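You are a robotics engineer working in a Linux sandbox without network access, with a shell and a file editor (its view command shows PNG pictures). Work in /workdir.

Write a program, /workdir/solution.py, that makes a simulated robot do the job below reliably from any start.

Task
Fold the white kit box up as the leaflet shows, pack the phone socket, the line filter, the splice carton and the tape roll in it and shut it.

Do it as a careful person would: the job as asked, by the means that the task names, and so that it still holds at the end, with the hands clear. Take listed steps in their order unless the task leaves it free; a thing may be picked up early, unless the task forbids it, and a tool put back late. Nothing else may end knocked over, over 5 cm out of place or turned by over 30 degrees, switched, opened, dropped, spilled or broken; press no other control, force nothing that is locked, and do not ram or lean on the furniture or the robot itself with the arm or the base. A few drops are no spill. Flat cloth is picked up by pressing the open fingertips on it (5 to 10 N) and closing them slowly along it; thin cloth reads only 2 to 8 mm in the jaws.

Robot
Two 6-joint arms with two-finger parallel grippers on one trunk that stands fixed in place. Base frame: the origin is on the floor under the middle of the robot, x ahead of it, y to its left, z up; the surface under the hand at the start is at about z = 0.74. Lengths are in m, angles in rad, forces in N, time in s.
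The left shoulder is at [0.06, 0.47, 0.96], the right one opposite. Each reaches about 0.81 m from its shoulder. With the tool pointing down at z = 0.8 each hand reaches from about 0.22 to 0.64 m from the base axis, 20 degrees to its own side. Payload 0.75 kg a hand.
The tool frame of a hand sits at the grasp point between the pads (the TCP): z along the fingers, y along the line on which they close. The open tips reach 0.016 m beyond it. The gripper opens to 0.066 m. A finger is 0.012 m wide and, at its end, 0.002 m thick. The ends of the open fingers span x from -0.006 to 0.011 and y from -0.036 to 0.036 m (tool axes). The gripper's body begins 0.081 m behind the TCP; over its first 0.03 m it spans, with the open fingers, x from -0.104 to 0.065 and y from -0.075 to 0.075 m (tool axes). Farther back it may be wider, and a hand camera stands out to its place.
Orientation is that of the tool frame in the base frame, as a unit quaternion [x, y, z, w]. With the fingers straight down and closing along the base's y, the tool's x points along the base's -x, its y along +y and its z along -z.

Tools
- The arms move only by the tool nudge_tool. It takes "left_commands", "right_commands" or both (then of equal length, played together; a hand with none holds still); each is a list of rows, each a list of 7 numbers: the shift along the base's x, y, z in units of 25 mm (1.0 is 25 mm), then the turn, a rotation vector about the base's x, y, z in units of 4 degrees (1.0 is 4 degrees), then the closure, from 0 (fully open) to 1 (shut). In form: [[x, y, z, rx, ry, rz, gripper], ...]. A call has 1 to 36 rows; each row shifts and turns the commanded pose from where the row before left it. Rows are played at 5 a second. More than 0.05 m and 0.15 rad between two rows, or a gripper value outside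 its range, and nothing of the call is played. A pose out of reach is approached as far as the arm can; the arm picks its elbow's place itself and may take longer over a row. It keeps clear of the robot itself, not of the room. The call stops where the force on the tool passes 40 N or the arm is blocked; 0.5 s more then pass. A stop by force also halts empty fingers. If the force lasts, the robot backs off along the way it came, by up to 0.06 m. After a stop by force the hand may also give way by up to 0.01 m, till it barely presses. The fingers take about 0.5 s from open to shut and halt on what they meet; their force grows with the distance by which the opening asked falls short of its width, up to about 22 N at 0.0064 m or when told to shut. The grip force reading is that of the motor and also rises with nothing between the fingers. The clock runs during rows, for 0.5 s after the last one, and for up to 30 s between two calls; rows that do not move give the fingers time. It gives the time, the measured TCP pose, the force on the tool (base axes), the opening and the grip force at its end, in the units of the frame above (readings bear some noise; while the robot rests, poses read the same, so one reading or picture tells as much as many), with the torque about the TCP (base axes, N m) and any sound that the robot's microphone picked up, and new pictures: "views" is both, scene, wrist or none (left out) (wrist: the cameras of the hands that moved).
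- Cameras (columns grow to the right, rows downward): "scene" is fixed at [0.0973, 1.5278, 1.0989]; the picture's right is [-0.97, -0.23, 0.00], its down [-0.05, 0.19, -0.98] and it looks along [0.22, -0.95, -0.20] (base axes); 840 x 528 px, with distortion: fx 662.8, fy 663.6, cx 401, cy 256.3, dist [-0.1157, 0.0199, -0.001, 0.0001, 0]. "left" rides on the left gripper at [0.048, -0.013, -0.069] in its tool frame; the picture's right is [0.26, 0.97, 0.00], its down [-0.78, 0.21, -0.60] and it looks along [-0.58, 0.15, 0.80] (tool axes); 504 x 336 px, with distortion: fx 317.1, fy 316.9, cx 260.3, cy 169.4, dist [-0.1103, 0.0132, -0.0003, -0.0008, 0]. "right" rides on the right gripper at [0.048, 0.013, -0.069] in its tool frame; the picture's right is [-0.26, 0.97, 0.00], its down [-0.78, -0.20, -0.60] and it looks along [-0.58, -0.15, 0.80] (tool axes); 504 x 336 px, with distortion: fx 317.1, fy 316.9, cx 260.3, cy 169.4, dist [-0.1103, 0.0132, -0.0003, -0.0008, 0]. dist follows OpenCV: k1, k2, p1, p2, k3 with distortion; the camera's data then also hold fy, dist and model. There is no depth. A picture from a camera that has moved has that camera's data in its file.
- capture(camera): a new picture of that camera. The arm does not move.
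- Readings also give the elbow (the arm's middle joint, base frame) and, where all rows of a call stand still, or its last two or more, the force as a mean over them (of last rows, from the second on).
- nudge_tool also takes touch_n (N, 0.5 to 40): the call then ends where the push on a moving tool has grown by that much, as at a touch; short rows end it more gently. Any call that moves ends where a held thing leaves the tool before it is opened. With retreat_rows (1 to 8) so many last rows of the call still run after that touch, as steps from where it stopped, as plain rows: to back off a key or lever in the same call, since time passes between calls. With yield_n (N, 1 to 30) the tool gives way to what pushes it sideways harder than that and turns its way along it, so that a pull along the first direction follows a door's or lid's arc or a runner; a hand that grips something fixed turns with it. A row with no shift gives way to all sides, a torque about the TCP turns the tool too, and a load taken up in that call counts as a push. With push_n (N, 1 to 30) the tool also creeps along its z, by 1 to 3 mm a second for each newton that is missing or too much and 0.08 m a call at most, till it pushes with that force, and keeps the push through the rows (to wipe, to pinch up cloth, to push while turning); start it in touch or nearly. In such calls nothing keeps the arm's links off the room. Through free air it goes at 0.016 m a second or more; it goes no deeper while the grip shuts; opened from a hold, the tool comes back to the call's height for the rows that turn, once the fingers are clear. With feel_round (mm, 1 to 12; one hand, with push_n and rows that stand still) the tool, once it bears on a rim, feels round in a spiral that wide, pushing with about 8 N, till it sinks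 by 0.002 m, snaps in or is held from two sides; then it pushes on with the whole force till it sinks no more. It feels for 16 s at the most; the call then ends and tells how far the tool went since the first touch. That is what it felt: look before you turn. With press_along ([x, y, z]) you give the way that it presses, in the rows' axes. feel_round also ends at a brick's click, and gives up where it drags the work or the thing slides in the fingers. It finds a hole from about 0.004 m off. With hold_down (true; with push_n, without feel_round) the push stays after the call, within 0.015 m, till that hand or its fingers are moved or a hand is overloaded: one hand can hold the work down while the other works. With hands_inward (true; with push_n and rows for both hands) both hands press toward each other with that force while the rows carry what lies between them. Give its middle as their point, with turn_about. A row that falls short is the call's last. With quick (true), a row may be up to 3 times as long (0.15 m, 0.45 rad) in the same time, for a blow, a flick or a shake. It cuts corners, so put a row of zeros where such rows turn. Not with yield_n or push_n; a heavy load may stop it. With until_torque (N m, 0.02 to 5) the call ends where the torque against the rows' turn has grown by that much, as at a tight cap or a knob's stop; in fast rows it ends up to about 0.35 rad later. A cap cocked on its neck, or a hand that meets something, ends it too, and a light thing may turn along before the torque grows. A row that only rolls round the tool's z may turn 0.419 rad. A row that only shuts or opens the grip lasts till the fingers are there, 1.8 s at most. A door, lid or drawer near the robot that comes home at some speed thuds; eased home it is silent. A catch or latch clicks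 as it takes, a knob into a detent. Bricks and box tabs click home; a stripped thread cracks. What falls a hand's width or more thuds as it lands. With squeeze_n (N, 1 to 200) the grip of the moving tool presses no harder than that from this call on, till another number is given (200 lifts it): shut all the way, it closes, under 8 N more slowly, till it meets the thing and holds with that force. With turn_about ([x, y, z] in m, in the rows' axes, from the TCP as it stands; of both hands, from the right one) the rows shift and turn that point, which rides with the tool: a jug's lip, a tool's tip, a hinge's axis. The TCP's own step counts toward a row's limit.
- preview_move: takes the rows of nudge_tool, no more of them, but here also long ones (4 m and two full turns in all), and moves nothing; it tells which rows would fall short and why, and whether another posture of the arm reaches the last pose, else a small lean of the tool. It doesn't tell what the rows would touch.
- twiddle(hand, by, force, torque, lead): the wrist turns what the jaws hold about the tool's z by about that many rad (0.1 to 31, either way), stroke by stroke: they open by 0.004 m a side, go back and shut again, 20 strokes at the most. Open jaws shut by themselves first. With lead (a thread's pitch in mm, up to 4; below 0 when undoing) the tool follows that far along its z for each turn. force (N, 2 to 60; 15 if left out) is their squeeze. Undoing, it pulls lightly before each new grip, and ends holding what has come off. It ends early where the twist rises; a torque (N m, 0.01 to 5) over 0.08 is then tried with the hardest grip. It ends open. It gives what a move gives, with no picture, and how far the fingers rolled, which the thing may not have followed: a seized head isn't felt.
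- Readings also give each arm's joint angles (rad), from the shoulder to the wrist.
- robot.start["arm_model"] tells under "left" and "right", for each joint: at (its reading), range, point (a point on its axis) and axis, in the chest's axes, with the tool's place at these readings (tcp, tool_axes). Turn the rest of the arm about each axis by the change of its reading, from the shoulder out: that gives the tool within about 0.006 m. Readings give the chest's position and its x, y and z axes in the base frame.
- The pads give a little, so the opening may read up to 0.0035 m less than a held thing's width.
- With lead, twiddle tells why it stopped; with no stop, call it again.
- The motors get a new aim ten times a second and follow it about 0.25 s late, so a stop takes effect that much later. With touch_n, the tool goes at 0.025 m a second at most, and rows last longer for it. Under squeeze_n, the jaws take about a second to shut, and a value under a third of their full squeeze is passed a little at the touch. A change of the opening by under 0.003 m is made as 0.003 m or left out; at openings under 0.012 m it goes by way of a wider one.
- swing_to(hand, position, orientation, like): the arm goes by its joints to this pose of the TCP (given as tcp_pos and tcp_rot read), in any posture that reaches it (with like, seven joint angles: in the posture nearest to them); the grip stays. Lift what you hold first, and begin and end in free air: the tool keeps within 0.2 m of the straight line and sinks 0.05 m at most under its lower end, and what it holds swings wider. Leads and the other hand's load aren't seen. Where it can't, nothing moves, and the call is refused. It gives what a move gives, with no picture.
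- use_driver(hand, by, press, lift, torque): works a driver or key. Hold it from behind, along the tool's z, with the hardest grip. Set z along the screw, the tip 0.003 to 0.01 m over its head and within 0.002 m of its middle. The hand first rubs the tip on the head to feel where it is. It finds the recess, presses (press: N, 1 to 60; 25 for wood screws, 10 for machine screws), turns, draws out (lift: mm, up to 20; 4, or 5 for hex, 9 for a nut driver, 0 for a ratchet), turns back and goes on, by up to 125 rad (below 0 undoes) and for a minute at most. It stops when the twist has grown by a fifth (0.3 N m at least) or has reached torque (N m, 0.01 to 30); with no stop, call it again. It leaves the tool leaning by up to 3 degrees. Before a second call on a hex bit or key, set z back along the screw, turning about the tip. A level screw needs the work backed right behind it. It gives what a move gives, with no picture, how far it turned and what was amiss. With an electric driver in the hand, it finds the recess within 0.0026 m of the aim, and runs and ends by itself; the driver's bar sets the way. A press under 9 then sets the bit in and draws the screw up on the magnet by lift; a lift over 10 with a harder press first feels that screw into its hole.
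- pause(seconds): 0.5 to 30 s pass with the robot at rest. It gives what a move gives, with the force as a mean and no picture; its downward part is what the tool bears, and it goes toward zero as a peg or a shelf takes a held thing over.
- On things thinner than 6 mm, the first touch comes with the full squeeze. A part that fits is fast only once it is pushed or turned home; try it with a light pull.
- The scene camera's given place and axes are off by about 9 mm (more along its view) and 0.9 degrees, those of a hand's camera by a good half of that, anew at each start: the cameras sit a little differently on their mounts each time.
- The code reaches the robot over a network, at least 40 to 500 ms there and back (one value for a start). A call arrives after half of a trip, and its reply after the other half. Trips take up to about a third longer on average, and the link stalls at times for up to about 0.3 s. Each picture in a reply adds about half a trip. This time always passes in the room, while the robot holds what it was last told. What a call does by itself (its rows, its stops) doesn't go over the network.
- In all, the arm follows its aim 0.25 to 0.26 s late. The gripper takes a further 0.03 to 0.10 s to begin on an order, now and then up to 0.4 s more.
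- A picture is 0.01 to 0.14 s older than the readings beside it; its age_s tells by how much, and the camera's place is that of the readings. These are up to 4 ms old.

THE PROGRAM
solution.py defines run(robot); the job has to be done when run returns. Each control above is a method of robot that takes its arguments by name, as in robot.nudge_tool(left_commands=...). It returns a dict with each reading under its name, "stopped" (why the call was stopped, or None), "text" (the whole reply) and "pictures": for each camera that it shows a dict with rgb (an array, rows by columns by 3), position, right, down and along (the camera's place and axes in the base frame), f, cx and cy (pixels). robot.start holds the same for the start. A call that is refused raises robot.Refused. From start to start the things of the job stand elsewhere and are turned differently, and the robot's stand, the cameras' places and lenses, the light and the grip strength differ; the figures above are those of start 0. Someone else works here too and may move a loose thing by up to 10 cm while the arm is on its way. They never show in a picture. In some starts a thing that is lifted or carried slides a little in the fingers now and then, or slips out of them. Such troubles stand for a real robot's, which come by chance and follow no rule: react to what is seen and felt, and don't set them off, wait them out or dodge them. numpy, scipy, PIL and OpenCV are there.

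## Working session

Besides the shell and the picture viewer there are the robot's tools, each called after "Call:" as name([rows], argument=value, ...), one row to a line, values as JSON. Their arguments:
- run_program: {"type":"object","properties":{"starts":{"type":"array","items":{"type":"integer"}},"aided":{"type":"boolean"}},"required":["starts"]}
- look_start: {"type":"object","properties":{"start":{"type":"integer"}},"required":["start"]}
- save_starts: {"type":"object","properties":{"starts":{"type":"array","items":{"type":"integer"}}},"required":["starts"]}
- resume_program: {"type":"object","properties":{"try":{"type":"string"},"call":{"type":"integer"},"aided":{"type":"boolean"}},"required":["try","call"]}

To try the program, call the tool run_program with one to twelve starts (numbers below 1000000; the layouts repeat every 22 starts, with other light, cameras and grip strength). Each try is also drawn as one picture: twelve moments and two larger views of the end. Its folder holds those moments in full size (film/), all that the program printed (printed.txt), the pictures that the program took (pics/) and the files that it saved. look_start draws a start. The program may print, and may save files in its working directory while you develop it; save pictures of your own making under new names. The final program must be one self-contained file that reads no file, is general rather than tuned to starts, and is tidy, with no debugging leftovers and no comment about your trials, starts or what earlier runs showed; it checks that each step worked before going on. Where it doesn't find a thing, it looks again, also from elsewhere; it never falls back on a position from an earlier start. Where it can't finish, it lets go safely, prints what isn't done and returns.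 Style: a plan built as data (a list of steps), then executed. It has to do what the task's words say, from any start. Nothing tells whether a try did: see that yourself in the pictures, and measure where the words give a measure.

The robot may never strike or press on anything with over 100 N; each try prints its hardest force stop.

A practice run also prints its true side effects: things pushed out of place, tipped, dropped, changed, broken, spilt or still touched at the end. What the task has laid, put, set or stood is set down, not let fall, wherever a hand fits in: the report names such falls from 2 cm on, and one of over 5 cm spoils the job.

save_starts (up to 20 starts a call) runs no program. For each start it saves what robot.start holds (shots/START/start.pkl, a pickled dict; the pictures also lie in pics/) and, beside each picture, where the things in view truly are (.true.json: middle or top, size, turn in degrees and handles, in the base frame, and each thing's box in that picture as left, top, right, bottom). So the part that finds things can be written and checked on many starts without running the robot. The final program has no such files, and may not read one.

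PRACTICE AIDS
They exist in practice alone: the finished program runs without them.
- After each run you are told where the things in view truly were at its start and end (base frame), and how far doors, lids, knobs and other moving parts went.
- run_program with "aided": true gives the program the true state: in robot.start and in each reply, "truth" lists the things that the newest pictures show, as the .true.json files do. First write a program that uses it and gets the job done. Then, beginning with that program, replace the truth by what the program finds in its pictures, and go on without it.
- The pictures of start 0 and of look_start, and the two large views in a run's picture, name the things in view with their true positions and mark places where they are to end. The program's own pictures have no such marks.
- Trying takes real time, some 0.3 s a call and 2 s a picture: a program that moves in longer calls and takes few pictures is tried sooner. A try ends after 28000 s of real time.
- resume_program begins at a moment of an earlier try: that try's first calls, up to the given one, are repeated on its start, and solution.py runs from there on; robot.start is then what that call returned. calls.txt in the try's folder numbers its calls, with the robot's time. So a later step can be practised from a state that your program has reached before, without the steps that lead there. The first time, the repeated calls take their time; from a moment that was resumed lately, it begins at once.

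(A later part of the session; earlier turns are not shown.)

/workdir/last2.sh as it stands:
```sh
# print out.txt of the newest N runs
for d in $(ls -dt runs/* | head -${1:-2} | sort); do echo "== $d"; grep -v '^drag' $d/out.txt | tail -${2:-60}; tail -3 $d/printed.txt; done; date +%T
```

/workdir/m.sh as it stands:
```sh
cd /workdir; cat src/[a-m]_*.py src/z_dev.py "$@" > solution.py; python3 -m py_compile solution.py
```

Call:
run_program(starts=[14,4,0,7], aided=true)

```text
start 14: the program ran to its end; ended at 1 s after 1 calls; force stops 0; side effects: none; picture: runs/031_start14/film.png
truly, at the start (base frame, m): white kit box middle [0.421, 0.092, 0.741], turned 6.0 degrees; phone socket middle [0.322, -0.235, 0.752], turned -99.0 degrees; white kit box inside top [0.421, 0.093, 0.742], turned 6.0 degrees; line filter middle [0.441, -0.206, 0.751], turned -88.0 degrees; splice carton middle [0.549, -0.219, 0.752], turned -80.0 degrees; tape roll middle [0.652, -0.23, 0.749], turned -173.0 degrees; white kit box inner wall middle [0.44, -0.084, 0.741], turned to -0.0 degrees (shut 90.0, open 0.0); white kit box left side middle [0.304, 0.079, 0.741], turned to 0.0 degrees (shut 90.0, open 0.0); white kit box wall top middle [0.437, -0.057, 0.741], turned to -0.0 degrees (shut 90.0, open 0.0); white kit box left front ear middle [0.318, -0.041, 0.741], turned to -0.0 degrees (shut 90.0, open 0.0); white kit box front wall middle [0.434, -0.028, 0.741], turned to -0.0 degrees (shut 90.0, open 0.0); white kit box left back ear middle [0.292, 0.199, 0.741], turned to 0.0 degrees (shut 90.0, open 0.0); white kit box back wall middle [0.408, 0.212, 0.741], turned to -0.0 degrees (shut 90.0, open 0.0); white kit box right front ear middle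 [0.55, -0.017, 0.741], turned to -0.0 degrees (shut 90.0, open 0.0); white kit box left lid wing middle [0.287, 0.32, 0.741], turned to 0.0 degrees (shut 90.0, open 0.0); white kit box right side middle [0.537, 0.104, 0.741], turned to 0.0 degrees (shut 90.0, open 0.0)
truly, at the end (base frame, m): white kit box middle [0.421, 0.092, 0.741], turned 6.0 degrees; phone socket middle [0.322, -0.235, 0.752], turned -99.0 degrees; white kit box inside top [0.421, 0.093, 0.742], turned 6.0 degrees; line filter middle [0.441, -0.206, 0.751], turned -88.0 degrees; splice carton middle [0.549, -0.219, 0.752], turned -80.0 degrees; tape roll middle [0.652, -0.23, 0.749], turned -173.0 degrees; white kit box left side middle [0.304, 0.079, 0.741], turned to 0.0 degrees (shut 90.0, open 0.0); white kit box left front ear middle [0.318, -0.041, 0.741], turned to -0.0 degrees (shut 90.0, open 0.0); white kit box left back ear middle [0.292, 0.199, 0.741], turned to 0.0 degrees (shut 90.0, open 0.0); white kit box front wall middle [0.434, -0.028, 0.741], turned to -0.0 degrees (shut 90.0, open 0.0); white kit box back wall middle [0.408, 0.212, 0.741], turned to -0.0 degrees (shut 90.0, open 0.0); white kit box wall top middle [0.437, -0.057, 0.741], turned to -0.0 degrees (shut 90.0, open 0.0); white kit box inner wall middle [0.44, -0.084, 0.741], turned to -0.0 degrees (shut 90.0, open 0.0); white kit box left lid wing middle [0.287, 0.32, 0.741], turned to 0.0 degrees (shut 90.0, open 0.0); white kit box right side middle [0.537, 0.104, 0.741], turned to 0.0 degrees (shut 90.0, open 0.0); white kit box lid middle [0.395, 0.328, 0.741], turned to 0.0 degrees (shut 90.0, open 0.0)
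truly, parts that move: white kit box inner wall turns from 90 (shut) to 0 (open) degrees: -0 at the start, -0 to -0 on the way, -0 at the end; white kit box left side turns from 90 (shut) to 0 (open) degrees: 0 at the start, 0 to 0 on the way, 0 at the end; white kit box wall top turns from 90 (shut) to 0 (open) degrees: -0 at the start, -0 to -0 on the way, -0 at the end; white kit box left front ear turns from 90 (shut) to 0 (open) degrees: -0 at the start, -0 to -0 on the way, -0 at the end; white kit box front wall turns from 90 (shut) to 0 (open) degrees: -0 at the start, -0 to -0 on the way, -0 at the end; white kit box left back ear turns from 90 (shut) to 0 (open) degrees: 0 at the start, 0 to 0 on the way, 0 at the end; white kit box back wall turns from 90 (shut) to 0 (open) degrees: -0 at the start, -0 to -0 on the way, -0 at the end; white kit box right front ear turns from 90 (shut) to 0 (open) degrees: -0 at the start, -0 to -0 on the way, -0 at the end

start 4: the program ran to its end; ended at 2 s after 1 calls; force stops 0; side effects: none; picture: runs/031_start4/film.png
truly, at the start (base frame, m): white kit box middle [0.393, 0.123, 0.741], turned 7.0 degrees; phone socket middle [0.303, -0.153, 0.752], turned -78.0 degrees; white kit box inside top [0.393, 0.124, 0.742], turned 7.0 degrees; line filter middle [0.388, -0.164, 0.751], turned 77.0 degrees; splice carton middle [0.464, -0.142, 0.752], turned -90.0 degrees; tape roll middle [0.576, -0.137, 0.749], turned -141.0 degrees; white kit box back wall middle [0.378, 0.243, 0.741], turned to -0.0 degrees (shut 90.0, open 0.0); white kit box right side middle [0.509, 0.138, 0.741], turned to 0.0 degrees (shut 90.0, open 0.0); white kit box left side middle [0.277, 0.108, 0.741],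 turned to 0.0 degrees (shut 90.0, open 0.0); white kit box right back ear middle [0.494, 0.257, 0.741], turned to 0.0 degrees (shut 90.0, open 0.0); white kit box left back ear middle [0.262, 0.228, 0.741], turned to 0.0 degrees (shut 90.0, open 0.0); white kit box front wall middle [0.408, 0.003, 0.741], turned to -0.0 degrees (shut 90.0, open 0.0); white kit box wall top middle [0.412, -0.025, 0.741], turned to -0.0 degrees (shut 90.0, open 0.0); white kit box right front ear middle [0.524, 0.017, 0.741], turned to -0.0 degrees (shut 90.0, open 0.0); white kit box left front ear middle [0.292, -0.012, 0.741], turned to -0.0 degrees (shut 90.0, open 0.0); white kit box lid middle [0.363, 0.359, 0.741], turned to 0.0 degrees (shut 90.0, open 0.0)
truly, at the end (base frame, m): white kit box middle [0.393, 0.123, 0.741], turned 7.0 degrees; phone socket middle [0.303, -0.153, 0.752], turned -78.0 degrees; white kit box inside top [0.393, 0.124, 0.742], turned 7.0 degrees; line filter middle [0.388, -0.164, 0.751], turned 77.0 degrees; splice carton middle [0.464, -0.142, 0.752], turned -90.0 degrees; tape roll middle [0.576, -0.137, 0.749], turned -141.0 degrees; white kit box back wall middle [0.378, 0.243, 0.741], turned to -0.0 degrees (shut 90.0, open 0.0); white kit box right side middle [0.509, 0.138, 0.741], turned to 0.0 degrees (shut 90.0, open 0.0); white kit box left side middle [0.277, 0.108, 0.741], turned to 0.0 degrees (shut 90.0, open 0.0); white kit box right back ear middle [0.494, 0.257, 0.741], turned to 0.0 degrees (shut 90.0, open 0.0); white kit box left back ear middle [0.262, 0.228, 0.741], turned to 0.0 degrees (shut 90.0, open 0.0); white kit box front wall middle [0.408, 0.003, 0.741], turned to -0.0 degrees (shut 90.0, open 0.0); white kit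 box wall top middle [0.412, -0.025, 0.741], turned to -0.0 degrees (shut 90.0, open 0.0); white kit box right front ear middle [0.524, 0.017, 0.741], turned to -0.0 degrees (shut 90.0, open 0.0); white kit box left front ear middle [0.292, -0.012, 0.741], turned to -0.0 degrees (shut 90.0, open 0.0); white kit box lid middle [0.363, 0.359, 0.741], turned to 0.0 degrees (shut 90.0, open 0.0)
truly, parts that move: white kit box back wall turns from 90 (shut) to 0 (open) degrees: -0 at the start, -0 to -0 on the way, -0 at the end; white kit box right side turns from 90 (shut) to 0 (open) degrees: 0 at the start, 0 to 0 on the way, 0 at the end; white kit box left side turns from 90 (shut) to 0 (open) degrees: 0 at the start, 0 to 0 on the way, 0 at the end; white kit box right back ear turns from 90 (shut) to 0 (open) degrees: 0 at the start, 0 to 0 on the way, 0 at the end; white kit box left back ear turns from 90 (shut) to 0 (open) degrees: 0 at the start, 0 to 0 on the way, 0 at the end; white kit box front wall turns from 90 (shut) to 0 (open) degrees: -0 at the start, -0 to -0 on the way, -0 at the end; white kit box wall top turns from 90 (shut) to 0 (open) degrees: -0 at the start, -0 to -0 on the way, -0 at the end; white kit box right front ear turns from 90 (shut) to 0 (open) degrees: -0 at the start, -0 to -0 on the way, -0 at the end

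start 0: the program ran to its end; ended at 2 s after 1 calls; force stops 0; side effects: none; picture: runs/031_start0/film.png
truly, at the start (base frame, m): white kit box middle [0.441, 0.353, 0.741], turned 50.0 degrees; phone socket middle [0.381, 0.015, 0.752], turned -127.0 degrees; white kit box inside top [0.44, 0.354, 0.742], turned 50.0 degrees; line filter middle [0.464, -0.051, 0.751], turned 79.0 degrees; splice carton middle [0.352, 0.113, 0.752], turned -99.0 degrees; tape roll middle [0.558, 0.056, 0.749], turned -12.0 degrees; white kit box left side middle [0.366, 0.263, 0.741], turned to -0.0 degrees (shut 90.0, open 0.0); white kit box front wall middle [0.534, 0.276, 0.741], turned to 0.0 degrees (shut 90.0, open 0.0); white kit box left front ear middle [0.46, 0.186, 0.741], turned to 0.0 degrees (shut 90.0, open 0.0); white kit box wall top middle [0.555, 0.258, 0.741], turned to -0.0 degrees (shut 90.0, open 0.0); white kit box back wall middle [0.348, 0.43, 0.741], turned to -0.1 degrees (shut 90.0, open 0.0); white kit box left back ear middle [0.274, 0.34, 0.741], turned to -0.0 degrees (shut 90.0, open 0.0); white kit box right side middle [0.516, 0.443, 0.741], turned to -0.0 degrees (shut 90.0, open 0.0); white kit box inner wall middle [0.577, 0.24, 0.741], turned to -0.0 degrees (shut 90.0, open 0.0); white kit box right front ear middle [0.609, 0.365, 0.741], turned to 0.0 degrees (shut 90.0, open 0.0); white kit box right back ear middle [0.423, 0.52, 0.741], turned to -0.0 degrees (shut 90.0, open 0.0)
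truly, at the end (base frame, m): white kit box middle [0.441, 0.353, 0.741], turned 50.0 degrees; phone socket middle [0.381, 0.015, 0.752], turned -127.0 degrees; white kit box inside top [0.44, 0.354, 0.742], turned 50.0 degrees; line filter middle [0.464, -0.051, 0.751], turned 79.0 degrees; splice carton middle [0.352, 0.113, 0.752], turned -99.0 degrees; tape roll middle [0.558, 0.056, 0.749], turned -12.0 degrees; white kit box left side middle [0.366, 0.263, 0.741], turned to -0.0 degrees (shut 90.0, open 0.0); white kit box front wall middle [0.534, 0.276, 0.741], turned to 0.0 degrees (shut 90.0, open 0.0); white kit box left front ear middle [0.46, 0.186, 0.741], turned to 0.0 degrees (shut 90.0, open 0.0); white kit box wall top middle [0.555, 0.258, 0.741], turned to -0.0 degrees (shut 90.0, open 0.0); white kit box back wall middle [0.348, 0.43, 0.741], turned to -0.1 degrees (shut 90.0, open 0.0); white kit box left back ear middle [0.274, 0.34, 0.741], turned to -0.0 degrees (shut 90.0, open 0.0); white kit box right side middle [0.516, 0.443, 0.741], turned to -0.0 degrees (shut 90.0, open 0.0); white kit box inner wall middle [0.577, 0.24, 0.741], turned to -0.0 degrees (shut 90.0, open 0.0); white kit box right front ear middle [0.609, 0.365, 0.741], turned to 0.0 degrees (shut 90.0, open 0.0); white kit box right back ear middle [0.423, 0.52, 0.741], turned to -0.0 degrees (shut 90.0, open 0.0)
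truly, parts that move: white kit box left side turns from 90 (shut) to 0 (open) degrees: -0 at the start, -0 to -0 on the way, -0 at the end; white kit box front wall turns from 90 (shut) to 0 (open) degrees: 0 at the start, 0 to 0 on the way, 0 at the end; white kit box left front ear turns from 90 (shut) to 0 (open) degrees: 0 at the start, 0 to 0 on the way, 0 at the end; white kit box wall top turns from 90 (shut) to 0 (open) degrees: -0 at the start, -0 to -0 on the way, -0 at the end; white kit box back wall turns from 90 (shut) to 0 (open) degrees: -0.1 at the start, -0.1 to -0.1 on the way, -0.1 at the end; white kit box left back ear turns from 90 (shut) to 0 (open) degrees: -0 at the start, -0 to -0 on the way, -0 at the end; white kit box right side turns from 90 (shut) to 0 (open) degrees: -0 at the start, -0 to -0 on the way, -0 at the end; white kit box inner wall turns from 90 (shut) to 0 (open) degrees: -0 at the start, -0 to -0 on the way, -0 at the end

start 7: the program ran to its end; ended at 2 s after 1 calls; force stops 0; side effects: none; picture: runs/031_start7/film.png
truly, at the start (base frame, m): white kit box middle [0.514, 0.222, 0.741], turned -15.0 degrees; phone socket middle [0.405, -0.055, 0.752], turned -1.0 degrees; white kit box inside top [0.514, 0.223, 0.742], turned -15.0 degrees; line filter middle [0.351, 0.026, 0.751], turned -33.0 degrees; splice carton middle [0.514, -0.051, 0.752], turned -98.0 degrees; tape roll middle [0.598, -0.104, 0.749], turned 145.0 degrees; white kit box left side middle [0.401, 0.253, 0.741], turned to -0.0 degrees (shut 90.0, open 0.0); white kit box left front ear middle [0.369, 0.136, 0.741], turned to 0.0 degrees (shut 90.0, open 0.0); white kit box front wall middle [0.482, 0.106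, 0.741], turned to 0.0 degrees (shut 90.0, open 0.0); white kit box left back ear middle [0.433, 0.369, 0.741], turned to -0.0 degrees (shut 90.0, open 0.0); white kit box wall top middle [0.474, 0.078, 0.741], turned to -0.0 degrees (shut 90.0, open 0.0); white kit box inner wall middle [0.467, 0.051, 0.741], turned to -0.0 degrees (shut 90.0, open 0.0); white kit box back wall middle [0.546, 0.338, 0.741], turned to -0.1 degrees (shut 90.0, open 0.0); white kit box right side middle [0.627, 0.191, 0.741], turned to -0.0 degrees (shut 90.0, open 0.0); white kit box right front ear middle [0.594, 0.074, 0.741], turned to 0.0 degrees (shut 90.0, open 0.0); white kit box left lid wing middle [0.473, 0.484, 0.741], turned to 0.0 degrees (shut 90.0, open 0.0)
truly, at the end (base frame, m): white kit box middle [0.514, 0.222, 0.741], turned -15.0 degrees; phone socket middle [0.405, -0.055, 0.752], turned -1.0 degrees; white kit box inside top [0.514, 0.223, 0.742], turned -15.0 degrees; line filter middle [0.351, 0.026, 0.751], turned -33.0 degrees; splice carton middle [0.514, -0.051, 0.752], turned -98.0 degrees; tape roll middle [0.598, -0.104, 0.749], turned 145.0 degrees; white kit box left side middle [0.401, 0.253, 0.741], turned to -0.0 degrees (shut 90.0, open 0.0); white kit box left front ear middle [0.369, 0.136, 0.741], turned to 0.0 degrees (shut 90.0, open 0.0); white kit box front wall middle [0.482, 0.106, 0.741], turned to 0.0 degrees (shut 90.0, open 0.0); white kit box left back ear middle [0.433, 0.369, 0.741], turned to -0.0 degrees (shut 90.0, open 0.0); white kit box wall top middle [0.474, 0.078, 0.741], turned to -0.0 degrees (shut 90.0, open 0.0); white kit box inner wall middle [0.467, 0.051, 0.741], turned to -0.0 degrees (shut 90.0, open 0.0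); white kit box back wall middle [0.546, 0.338, 0.741], turned to -0.1 degrees (shut 90.0, open 0.0); white kit box right side middle [0.627, 0.191, 0.741], turned to -0.0 degrees (shut 90.0, open 0.0); white kit box right front ear middle [0.594, 0.074, 0.741], turned to 0.0 degrees (shut 90.0, open 0.0); white kit box left lid wing middle [0.473, 0.484, 0.741], turned to 0.0 degrees (shut 90.0, open 0.0)
truly, parts that move: white kit box left side turns from 90 (shut) to 0 (open) degrees: -0 at the start, -0 to -0 on the way, -0 at the end; white kit box left front ear turns from 90 (shut) to 0 (open) degrees: 0 at the start, 0 to 0 on the way, 0 at the end; white kit box front wall turns from 90 (shut) to 0 (open) degrees: 0 at the start, 0 to 0 on the way, 0 at the end; white kit box left back ear turns from 90 (shut) to 0 (open) degrees: -0 at the start, -0 to -0 on the way, -0 at the end; white kit box wall top turns from 90 (shut) to 0 (open) degrees: -0 at the start, -0 to -0 on the way, -0 at the end; white kit box inner wall turns from 90 (shut) to 0 (open) degrees: -0 at the start, -0 to -0 on the way, -0 at the end; white kit box back wall turns from 90 (shut) to 0 (open) degrees: -0.1 at the start, -0.1 to -0.1 on the way, -0.1 at the end; white kit box right side turns from 90 (shut) to 0 (open) degrees: -0 at the start, -0 to -0 on the way, -0 at the end
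```

```bash
cd /workdir
sh last2.sh 4 12
```

```text
== runs/031_start0
    job = Job(robot); job.find_blank(); say('found', r1([job.box.x, job.box.y, job.box.yaw]))
                      ~~~~~~~~~~~~~~^^
  File "solution.py", line 702, in find_blank
    self.rig.swing(self.left, T)
    ~~~~~~~~~~~~~~^^^^^^^^^^^^^^
  File "solution.py", line 301, in swing
    q = arm.solve(T)
  File "solution.py", line 179, in solve
    raise Trouble(f"the {self.name} hand does not reach {np.round(T[:3, 3])}")
<run_path>.Trouble: the left hand does not reach [ 324.  230. 1148.]

real 2 sim 2.0
== runs/031_start14
    job = Job(robot); job.find_blank(); say('found', r1([job.box.x, job.box.y, job.box.yaw]))
                      ~~~~~~~~~~~~~~^^
  File "solution.py", line 702, in find_blank
    self.rig.swing(self.left, T)
    ~~~~~~~~~~~~~~^^^^^^^^^^^^^^
  File "solution.py", line 301, in swing
    q = arm.solve(T)
  File "solution.py", line 179, in solve
    raise Trouble(f"the {self.name} hand does not reach {np.round(T[:3, 3])}")
<run_path>.Trouble: the left hand does not reach [ 326.  231. 1148.]

real 2 sim 1.4
== runs/031_start4
    job = Job(robot); job.find_blank(); say('found', r1([job.box.x, job.box.y, job.box.yaw]))
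                      ~~~~~~~~~~~~~~^^
  File "solution.py", line 702, in find_blank
    self.rig.swing(self.left, T)
    ~~~~~~~~~~~~~~^^^^^^^^^^^^^^
  File "solution.py", line 301, in swing
    q = arm.solve(T)
  File "solution.py", line 179, in solve
    raise Trouble(f"the {self.name} hand does not reach {np.round(T[:3, 3])}")
<run_path>.Trouble: the left hand does not reach [ 324.  231. 1148.]

real 2 sim 1.6
== runs/031_start7
    job = Job(robot); job.find_blank(); say('found', r1([job.box.x, job.box.y, job.box.yaw]))
                      ~~~~~~~~~~~~~~^^
  File "solution.py", line 702, in find_blank
    self.rig.swing(self.left, T)
    ~~~~~~~~~~~~~~^^^^^^^^^^^^^^
  File "solution.py", line 301, in swing
    q = arm.solve(T)
  File "solution.py", line 179, in solve
    raise Trouble(f"the {self.name} hand does not reach {np.round(T[:3, 3])}")
<run_path>.Trouble: the left hand does not reach [ 325.  231. 1148.]

real 2 sim 2.0
09:47:39
```

```bash
cd /workdir && ls && wc -l src/*.py fake.py dev/*.py && cat m.sh
```

```text
__pycache__
an1.py
an10.py
an11.py
an12.py
an13.py
an14.py
an15.py
an16.py
an2.py
an3.py
an4.py
an5.py
an6.py
an7.py
an8.py
an9.py
b.sh
cal.py
dev
fake.py
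fit1.pkl
fit_005_start14.pkl
fit_005_start20.pkl
geo.py
last.sh
last2.sh
m.sh
mont.py
pics
runs
shots
solution.py
src
start0
t1.py
v
vis0.py
vis1.py
  317 src/a_motion.py
  355 src/b_vision.py
   50 src/c_setup.py
    6 src/x1.py
   52 src/z_dev.py
   43 fake.py
  110 dev/base.py
  145 dev/bot.py
    1 dev/cal.py
   24 dev/e1.py
   21 dev/e10.py
   23 dev/e11.py
   11 dev/e12.py
   14 dev/e13.py
   42 dev/e2.py
   20 dev/e3.py
   22 dev/e4.py
   20 dev/e5.py
   24 dev/e6.py
   17 dev/e7.py
    7 dev/e8.py
   23 dev/e9.py
   27 dev/fake.py
   86 dev/lib.py
 1460 total
cd /workdir; cat src/[a-m]_*.py src/z_dev.py "$@" > solution.py; python3 -m py_compile solution.py
```

```bash
cd /workdir && cat src/a_motion.py
```

```text
"""Fold the white kit box, pack the four things in it and shut it.

Lengths are in mm and forces in N. Fold angles are in degrees, joint angles in rad.
"""
import re
from collections import namedtuple

import cv2
import numpy as np
from scipy.optimize import least_squares
from scipy.spatial.transform import Rotation


class Trouble(Exception):
    """A step cannot go on as planned."""


# ---------------------------------------------------------------- geometry

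EX, EY, EZ = np.eye(3)
inv, norm = np.linalg.inv, np.linalg.norm


def sind(a):
    return np.sin(np.radians(a))


def cosd(a):
    return np.cos(np.radians(a))


def unit(v):
    return np.asarray(v, float) / norm(v)


def expr(v):
    return cv2.Rodrigues(np.array(v, float))[0]


def logr(R):
    return Rotation.from_matrix(R).as_rotvec()


def turn(axis, degrees):
    return expr(np.asarray(axis) * np.radians(degrees))


def pose(p=(0, 0, 0), R=np.eye(3)):
    T = np.eye(4)
    T[:3, :3], T[:3, 3] = R, p
    return T


def twist(x):
    """The pose given by a shift and a rotation vector."""
    return pose(x[:3], expr(x[3:]))


def carry(T, points):
    return np.asarray(points, float) @ T[:3, :3].T + T[:3, 3]


def heading(T):
    return np.degrees(np.arctan2(T[1, 0], T[0, 0]))


def tool_axes(fingers, closing):
    z = unit(fingers)
    y = unit(closing - z * (closing @ z))
    return np.array([np.cross(y, z), y, z]).T


# ---------------------------------------------------------------- the arms

SIDE = {"left": 1, "right": -1}
UPPER_ARM, FOREARM, HAND = np.array([59.55, 0, 300]), 300, 200
SHOULDER = np.array([60, 470, 960])
LIMITS = np.array([[-3.05, 3.05], [-1.815, 1.22], [.3, 3.1], [-3.05, 3.05], [-1.83, 2.19], [-3.05, 3.05]])
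SAG = np.array([0, 2.45, 3.9, 8, 8, 0]) * 1e-6        # rad per N mm of the links' weight
FRICTION = np.array([3.5, 13, 9.5, 2.5, 2.5, 4.5]) * 1e-3    # rad by which a moving joint trails
COMPLIANCE = np.array([3, 3.8, 4.4, 13, 27, 50]) * 1e-6      # rad per N mm of load
TIP = np.array([3.2, 0, 15.3])                        # between the fingertips, tool axes
TIP_THICKNESS, TIP_WIDTH, OPEN = 2.16, 9.7, 66
FULL_SQUEEZE = 200

# A waypoint: tool pose, opening, force on the work, number of rows. None keeps what was.
Via = namedtuple("Via", "pose width force rows", defaults=(None,) * 4)


def about_y(a):
    c, s = np.cos(a), np.sin(a)
    return np.array([[c, 0, s], [0, 1, 0], [-s, 0, c]])


def about_z(a):
    c, s = np.cos(a), np.sin(a)
    return np.array([[c, -s, 0], [s, c, 0], [0, 0, 1]])


class Arm:
    """One arm's kinematics, their calibration, and the offsets that make the soft joints track."""

    def __init__(self, name, reading):
        self.name, self.side = name, SIDE[name]
        self.shoulder = SHOULDER * [1, self.side, 1]
        self.offsets, self.base, self.tool = np.zeros(6), np.eye(4), np.eye(4)
        self.read(reading)
        self.resync()
        self.width = self.opening
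        self.command = self.forward(self.q - self.sag(self.q))

    def links(self, q):
        s = self.side
        R0 = about_z(-s * q[0])
        R1 = R0 @ about_y(q[1])
        R2 = R1 @ about_y(q[2])
        R3 = R2 @ about_z(-s * q[3])
        R4 = R3 @ about_y(q[4])
        R5 = R4 @ about_z(-s * q[5])
        elbow = self.shoulder + R1 @ UPPER_ARM
        wrist = elbow + R2[:, 2] * FOREARM
        points = np.array([self.shoulder, self.shoulder, elbow, wrist, wrist, wrist])
        axes = np.array([-s * EZ, R0[:, 1], R1[:, 1], -s * R2[:, 2], R3[:, 1], -s * R4[:, 2]])
        return pose(wrist + R5[:, 2] * HAND, R5), points, axes

    def forward(self, q):
        return self.links(q)[0]

    def inverse(self, T, near=None):
        s, upper = self.side, norm(UPPER_ARM)
        w = T[:3, 3] - T[:3, 2] * HAND - self.shoulder
        c = (w @ w - upper ** 2 - FOREARM ** 2) / (2 * upper * FOREARM)
        if abs(c) > 1:
            return None
        bend, crank = np.arccos(c), np.arctan2(UPPER_ARM[0], UPPER_ARM[2])
        q0 = -s * np.arctan2(w[1], w[0])
        q1 = np.arctan2(norm(w[:2]), w[2]) - np.arctan2(FOREARM * np.sin(bend), upper + FOREARM * c) - crank
        q2 = bend + crank
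        M = (about_z(-s * q0) @ about_y(q1 + q2)).T @ T[:3, :3]
        a, b, g = np.arctan2(M[1, 2], M[0, 2]), np.arccos(np.clip(M[2, 2], -1, 1)), np.arctan2(M[2, 1], -M[2, 0])
        plain = np.array([q0, q1, q2, -s * a, b, -s * g])
        if near is None:
            return plain
        both = [plain, np.array([q0, q1, q2, -s * (a + np.pi), -b, -s * (g + np.pi)])]
        for q in both:
            q[[3, 5]] += 2 * np.pi * np.round((near - q)[[3, 5]] / (2 * np.pi))
        return min(both, key=lambda q: np.abs(q - near).sum())

    def sag(self, q):
        T, points, axes = self.links(q)
        masses = [(.9, points[1:3].mean(0), 2), (.7, points[2:4].mean(0), 3), (.9, points[3] + T[:3, :3] @ [10, 0, 90], 6)]
        torque = np.zeros(6)
        for kg, at, joints in masses:
            torque[:joints] += (np.cross(axes, at - points) @ (-9.81 * kg * EZ))[:joints]
        return SAG * torque

    def read(self, reading):
        value = lambda key: np.array(reading[f"{self.name}_{key}"], float)
        self.reported = pose(value("tcp_pos") * 1000, Rotation.from_quat(value("tcp_rot")).as_matrix())
        coarse = np.delete(value("joint angles"), 2)
        fine = self.inverse(self.reported, coarse)
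        self.q = fine if fine is not None and np.abs(fine - coarse).max() < .01 else coarse
        self.opening, self.squeeze, self.felt = float(value("opening")) * 1000, float(value("gripper_force")), value("force")

    def resync(self):
        self.command, self.aim = self.forward(self.q), self.q.copy()
        self.drift, self.bias, self.force = np.zeros(6), np.zeros(6), np.zeros(3)

    def true_pose(self, q=None):
        return self.base @ self.forward((self.q if q is None else q) + self.offsets) @ self.tool

    def joints_for(self, T, near=None):
        q = self.inverse(inv(self.base) @ T @ inv(self.tool), None if near is None else near + self.offsets)
        return None if q is None else q - self.offsets

    def solve(self, T, near=None):
        q = self.joints_for(T, near)
        if q is None or (q < LIMITS[:, 0] + .03).any() or (q > LIMITS[:, 1] - .03).any():
            raise Trouble(f"the {self.name} hand does not reach {np.round(T[:3, 3])}")
        return q

    def room(self, poses):
        """The smallest margin to a joint's limit or a straight wrist along these poses."""
        q, margin = None, 9
        for T in poses:
            q = self.joints_for(T, q)
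            if q is None:
                return -9
            margin = min(margin, (q - LIMITS[:, 0]).min(), (LIMITS[:, 1] - q).min(), abs(q[4]) - .1)
        return margin

    def row(self, q, width, force, next_q):
        """One row of nudge_tool, led by the sag, the friction and the wanted force."""
        T, points, axes = self.links(q)
        torque = np.cross(axes, carry(T, TIP) - points) @ force
        step, pressing = q - self.aim, np.sign(torque) * (np.abs(torque) > 1000)
        self.drift = np.clip(self.drift + step / np.where(pressing, .003, .001), -1, 1)
        yielding = (step * pressing < -1e-4) & ((next_q - q) * pressing < 1e-4)
        self.drift = np.where((pressing != 0) & ~yielding, pressing, self.drift)
        before = self.command
        self.command = self.forward(q - self.sag(q) + FRICTION * self.drift + self.bias + COMPLIANCE * torque)
        self.aim, self.width, self.force = q, width, force
        shift = (self.command - before)[:3, 3] / 25
        spin = np.degrees(logr(self.command[:3, :3] @ before[:3, :3].T)) / 4
        return [*map(float, shift), *map(float, spin), float(np.clip(1 - width / OPEN, 0, 1))]

    def path(self, vias, step=20, spin=.1):
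        """Rows (joints, opening, force) that take the fingertips along straight lines."""
        q, width, force, rows = self.aim, self.width, self.force, []
        for via in vias:
            via = via if isinstance(via, Via) else Via(via)
            A = self.true_pose(q)
            B = A if via.pose is None else via.pose
            width1 = width if via.width is None else via.width
            force1 = force if via.force is None else np.asarray(via.force, float)
            a, b, v = carry(A, TIP), carry(B, TIP), logr(B[:3, :3] @ A[:3, :3].T)
            n = via.rows or int(max(1, np.ceil(norm(b - a) / step), np.ceil(norm(v) / spin)))
            t = 0
            while t < 1 - 1e-6:
                dt = min(1 / n, 1 - t)
                while True:
                    R = expr(v * (t + dt)) @ A[:3, :3]
                    q1 = self.solve(pose(a + (b - a) * (t + dt) - R @ TIP, R), q)
                    if np.abs(q1 - q).max() < .18 or dt < .02 / n:
                        break
                    dt *= .7
                t, q = t + dt, q1
                rows.append((q, width + (width1 - width) * t, force + (force1 - force) * t))
            width, force = width1, force1
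        return rows

    def joint_path(self, q, width=None, floor=None):
        """Rows that go to these joint angles through free air, the fingertips no lower than floor."""
        width = self.width if width is None else width
        start = self.aim
        n = int(np.abs((q - start) * [1, 1, 1, .7, .7, .6]).max() / .07) + 1
        while True:
            qs = [start + (q - start) * k / n for k in range(n + 1)]
            if floor is not None:
                qs[1:-1] = [self.lifted(u, floor) for u in qs[1:-1]]
            Ts = [self.forward(u) for u in qs]
            if all(norm(logr(A[:3, :3] @ B[:3, :3].T)) < .115 and norm((A - B)[:3, 3]) < 32 for A, B in zip(Ts, Ts[1:])):
                return [(u, self.width + (width - self.width) * k / n, np.zeros(3)) for k, u in enumerate(qs) if k]
            n += 1

    def lifted(self, q, floor):
        T = self.true_pose(q)
        short = floor - carry(T, TIP)[2]
        up = self.joints_for(pose(EZ * short) @ T, q) if short > 0 else None
        return q if up is None or np.abs(up - q).max() > .5 else up


class Rig:
    """Plays paths on the robot and keeps the arms' readings."""

    def __init__(self, robot):
        self.robot, self.reply = robot, robot.start
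        self.arms = {name: Arm(name, robot.start) for name in SIDE}
        self.left, self.right = self.arms["left"], self.arms["right"]

    def note(self, reply):
        self.reply = reply
        for arm in self.arms.values():
            arm.read(reply)

    def play(self, paths, may_stop=False, **options):
        """Play rows for one arm or both. Returns whether they ran to their end."""
        n = max(map(len, paths.values()))
        paths = {arm: rows + rows[-1:] * (n + 1 - len(rows)) for arm, rows in paths.items()}
        i = 0
        while i < n:
            chunk = range(i, min(i + 36, n))
            rows = {f"{arm.name}_commands": [arm.row(*p[k], p[k + 1][0]) for k in chunk] for arm, p in paths.items()}
            extra = {key: value for key, value in options.items() if key != "views" or chunk.stop == n}
            if any(norm(r[:3]) > 1.95 or norm(r[3:6]) > 2.1 for hand in rows.values() for r in hand):
                extra["quick"] = True
            self.note(self.robot.nudge_tool(**rows, **extra))
            i, text = chunk.stop, self.reply["text"]
            if self.reply["stopped"] or "out of reach" in text:
                for arm in paths:
                    arm.resync()
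                slipped = re.search(r"stopped in row (\d+).*held thing left", text)
                if slipped:
                    i = chunk.start + int(slipped[1])
                elif may_stop:
                    return False
                else:
                    raise Trouble(f"a move was stopped: {self.reply['stopped'] or 'out of reach'}")
        return True

    def move(self, arm, *vias, step=20, spin=.1, **options):
        return self.play({arm: arm.path(vias, step, spin)}, **options)

    def travel(self, arm, T, width=None, **options):
        """Go to a pose by the joints, no lower than its two ends."""
        floor = min(carry(T, TIP)[2], carry(arm.true_pose(arm.aim), TIP)[2])
        return self.play({arm: arm.joint_path(arm.solve(T), width, floor)}, **options)

    def swing(self, arm, T):
        """Go to a pose in the robot's own way; afterwards the commanded pose is known exactly."""
        q = arm.solve(T)
        C = arm.forward(q)
        self.note(self.robot.swing_to(hand=arm.name, position=list(C[:3, 3] / 1000), like=list(np.insert(q, 2, 0)),
                                      orientation=list(Rotation.from_matrix(C[:3, :3]).as_quat())))
        arm.resync()
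        arm.command = C

    def settle(self, arm, within=1.0, tries=2):
        """Take out what is left of the fingertips' error at the end of a move."""
        for _ in range(tries):
            if norm(carry(arm.true_pose(), TIP) - carry(arm.true_pose(arm.aim), TIP)) < within:
                return
            error = arm.aim - arm.q
            large = np.abs(error) > .0012
            arm.bias += np.where(large & (np.sign(error) * arm.drift > .9), .9 * error, 0)
            arm.drift = np.where(large, np.sign(error), arm.drift)
            self.play({arm: [(arm.aim, arm.width, arm.force)] * 2})
```

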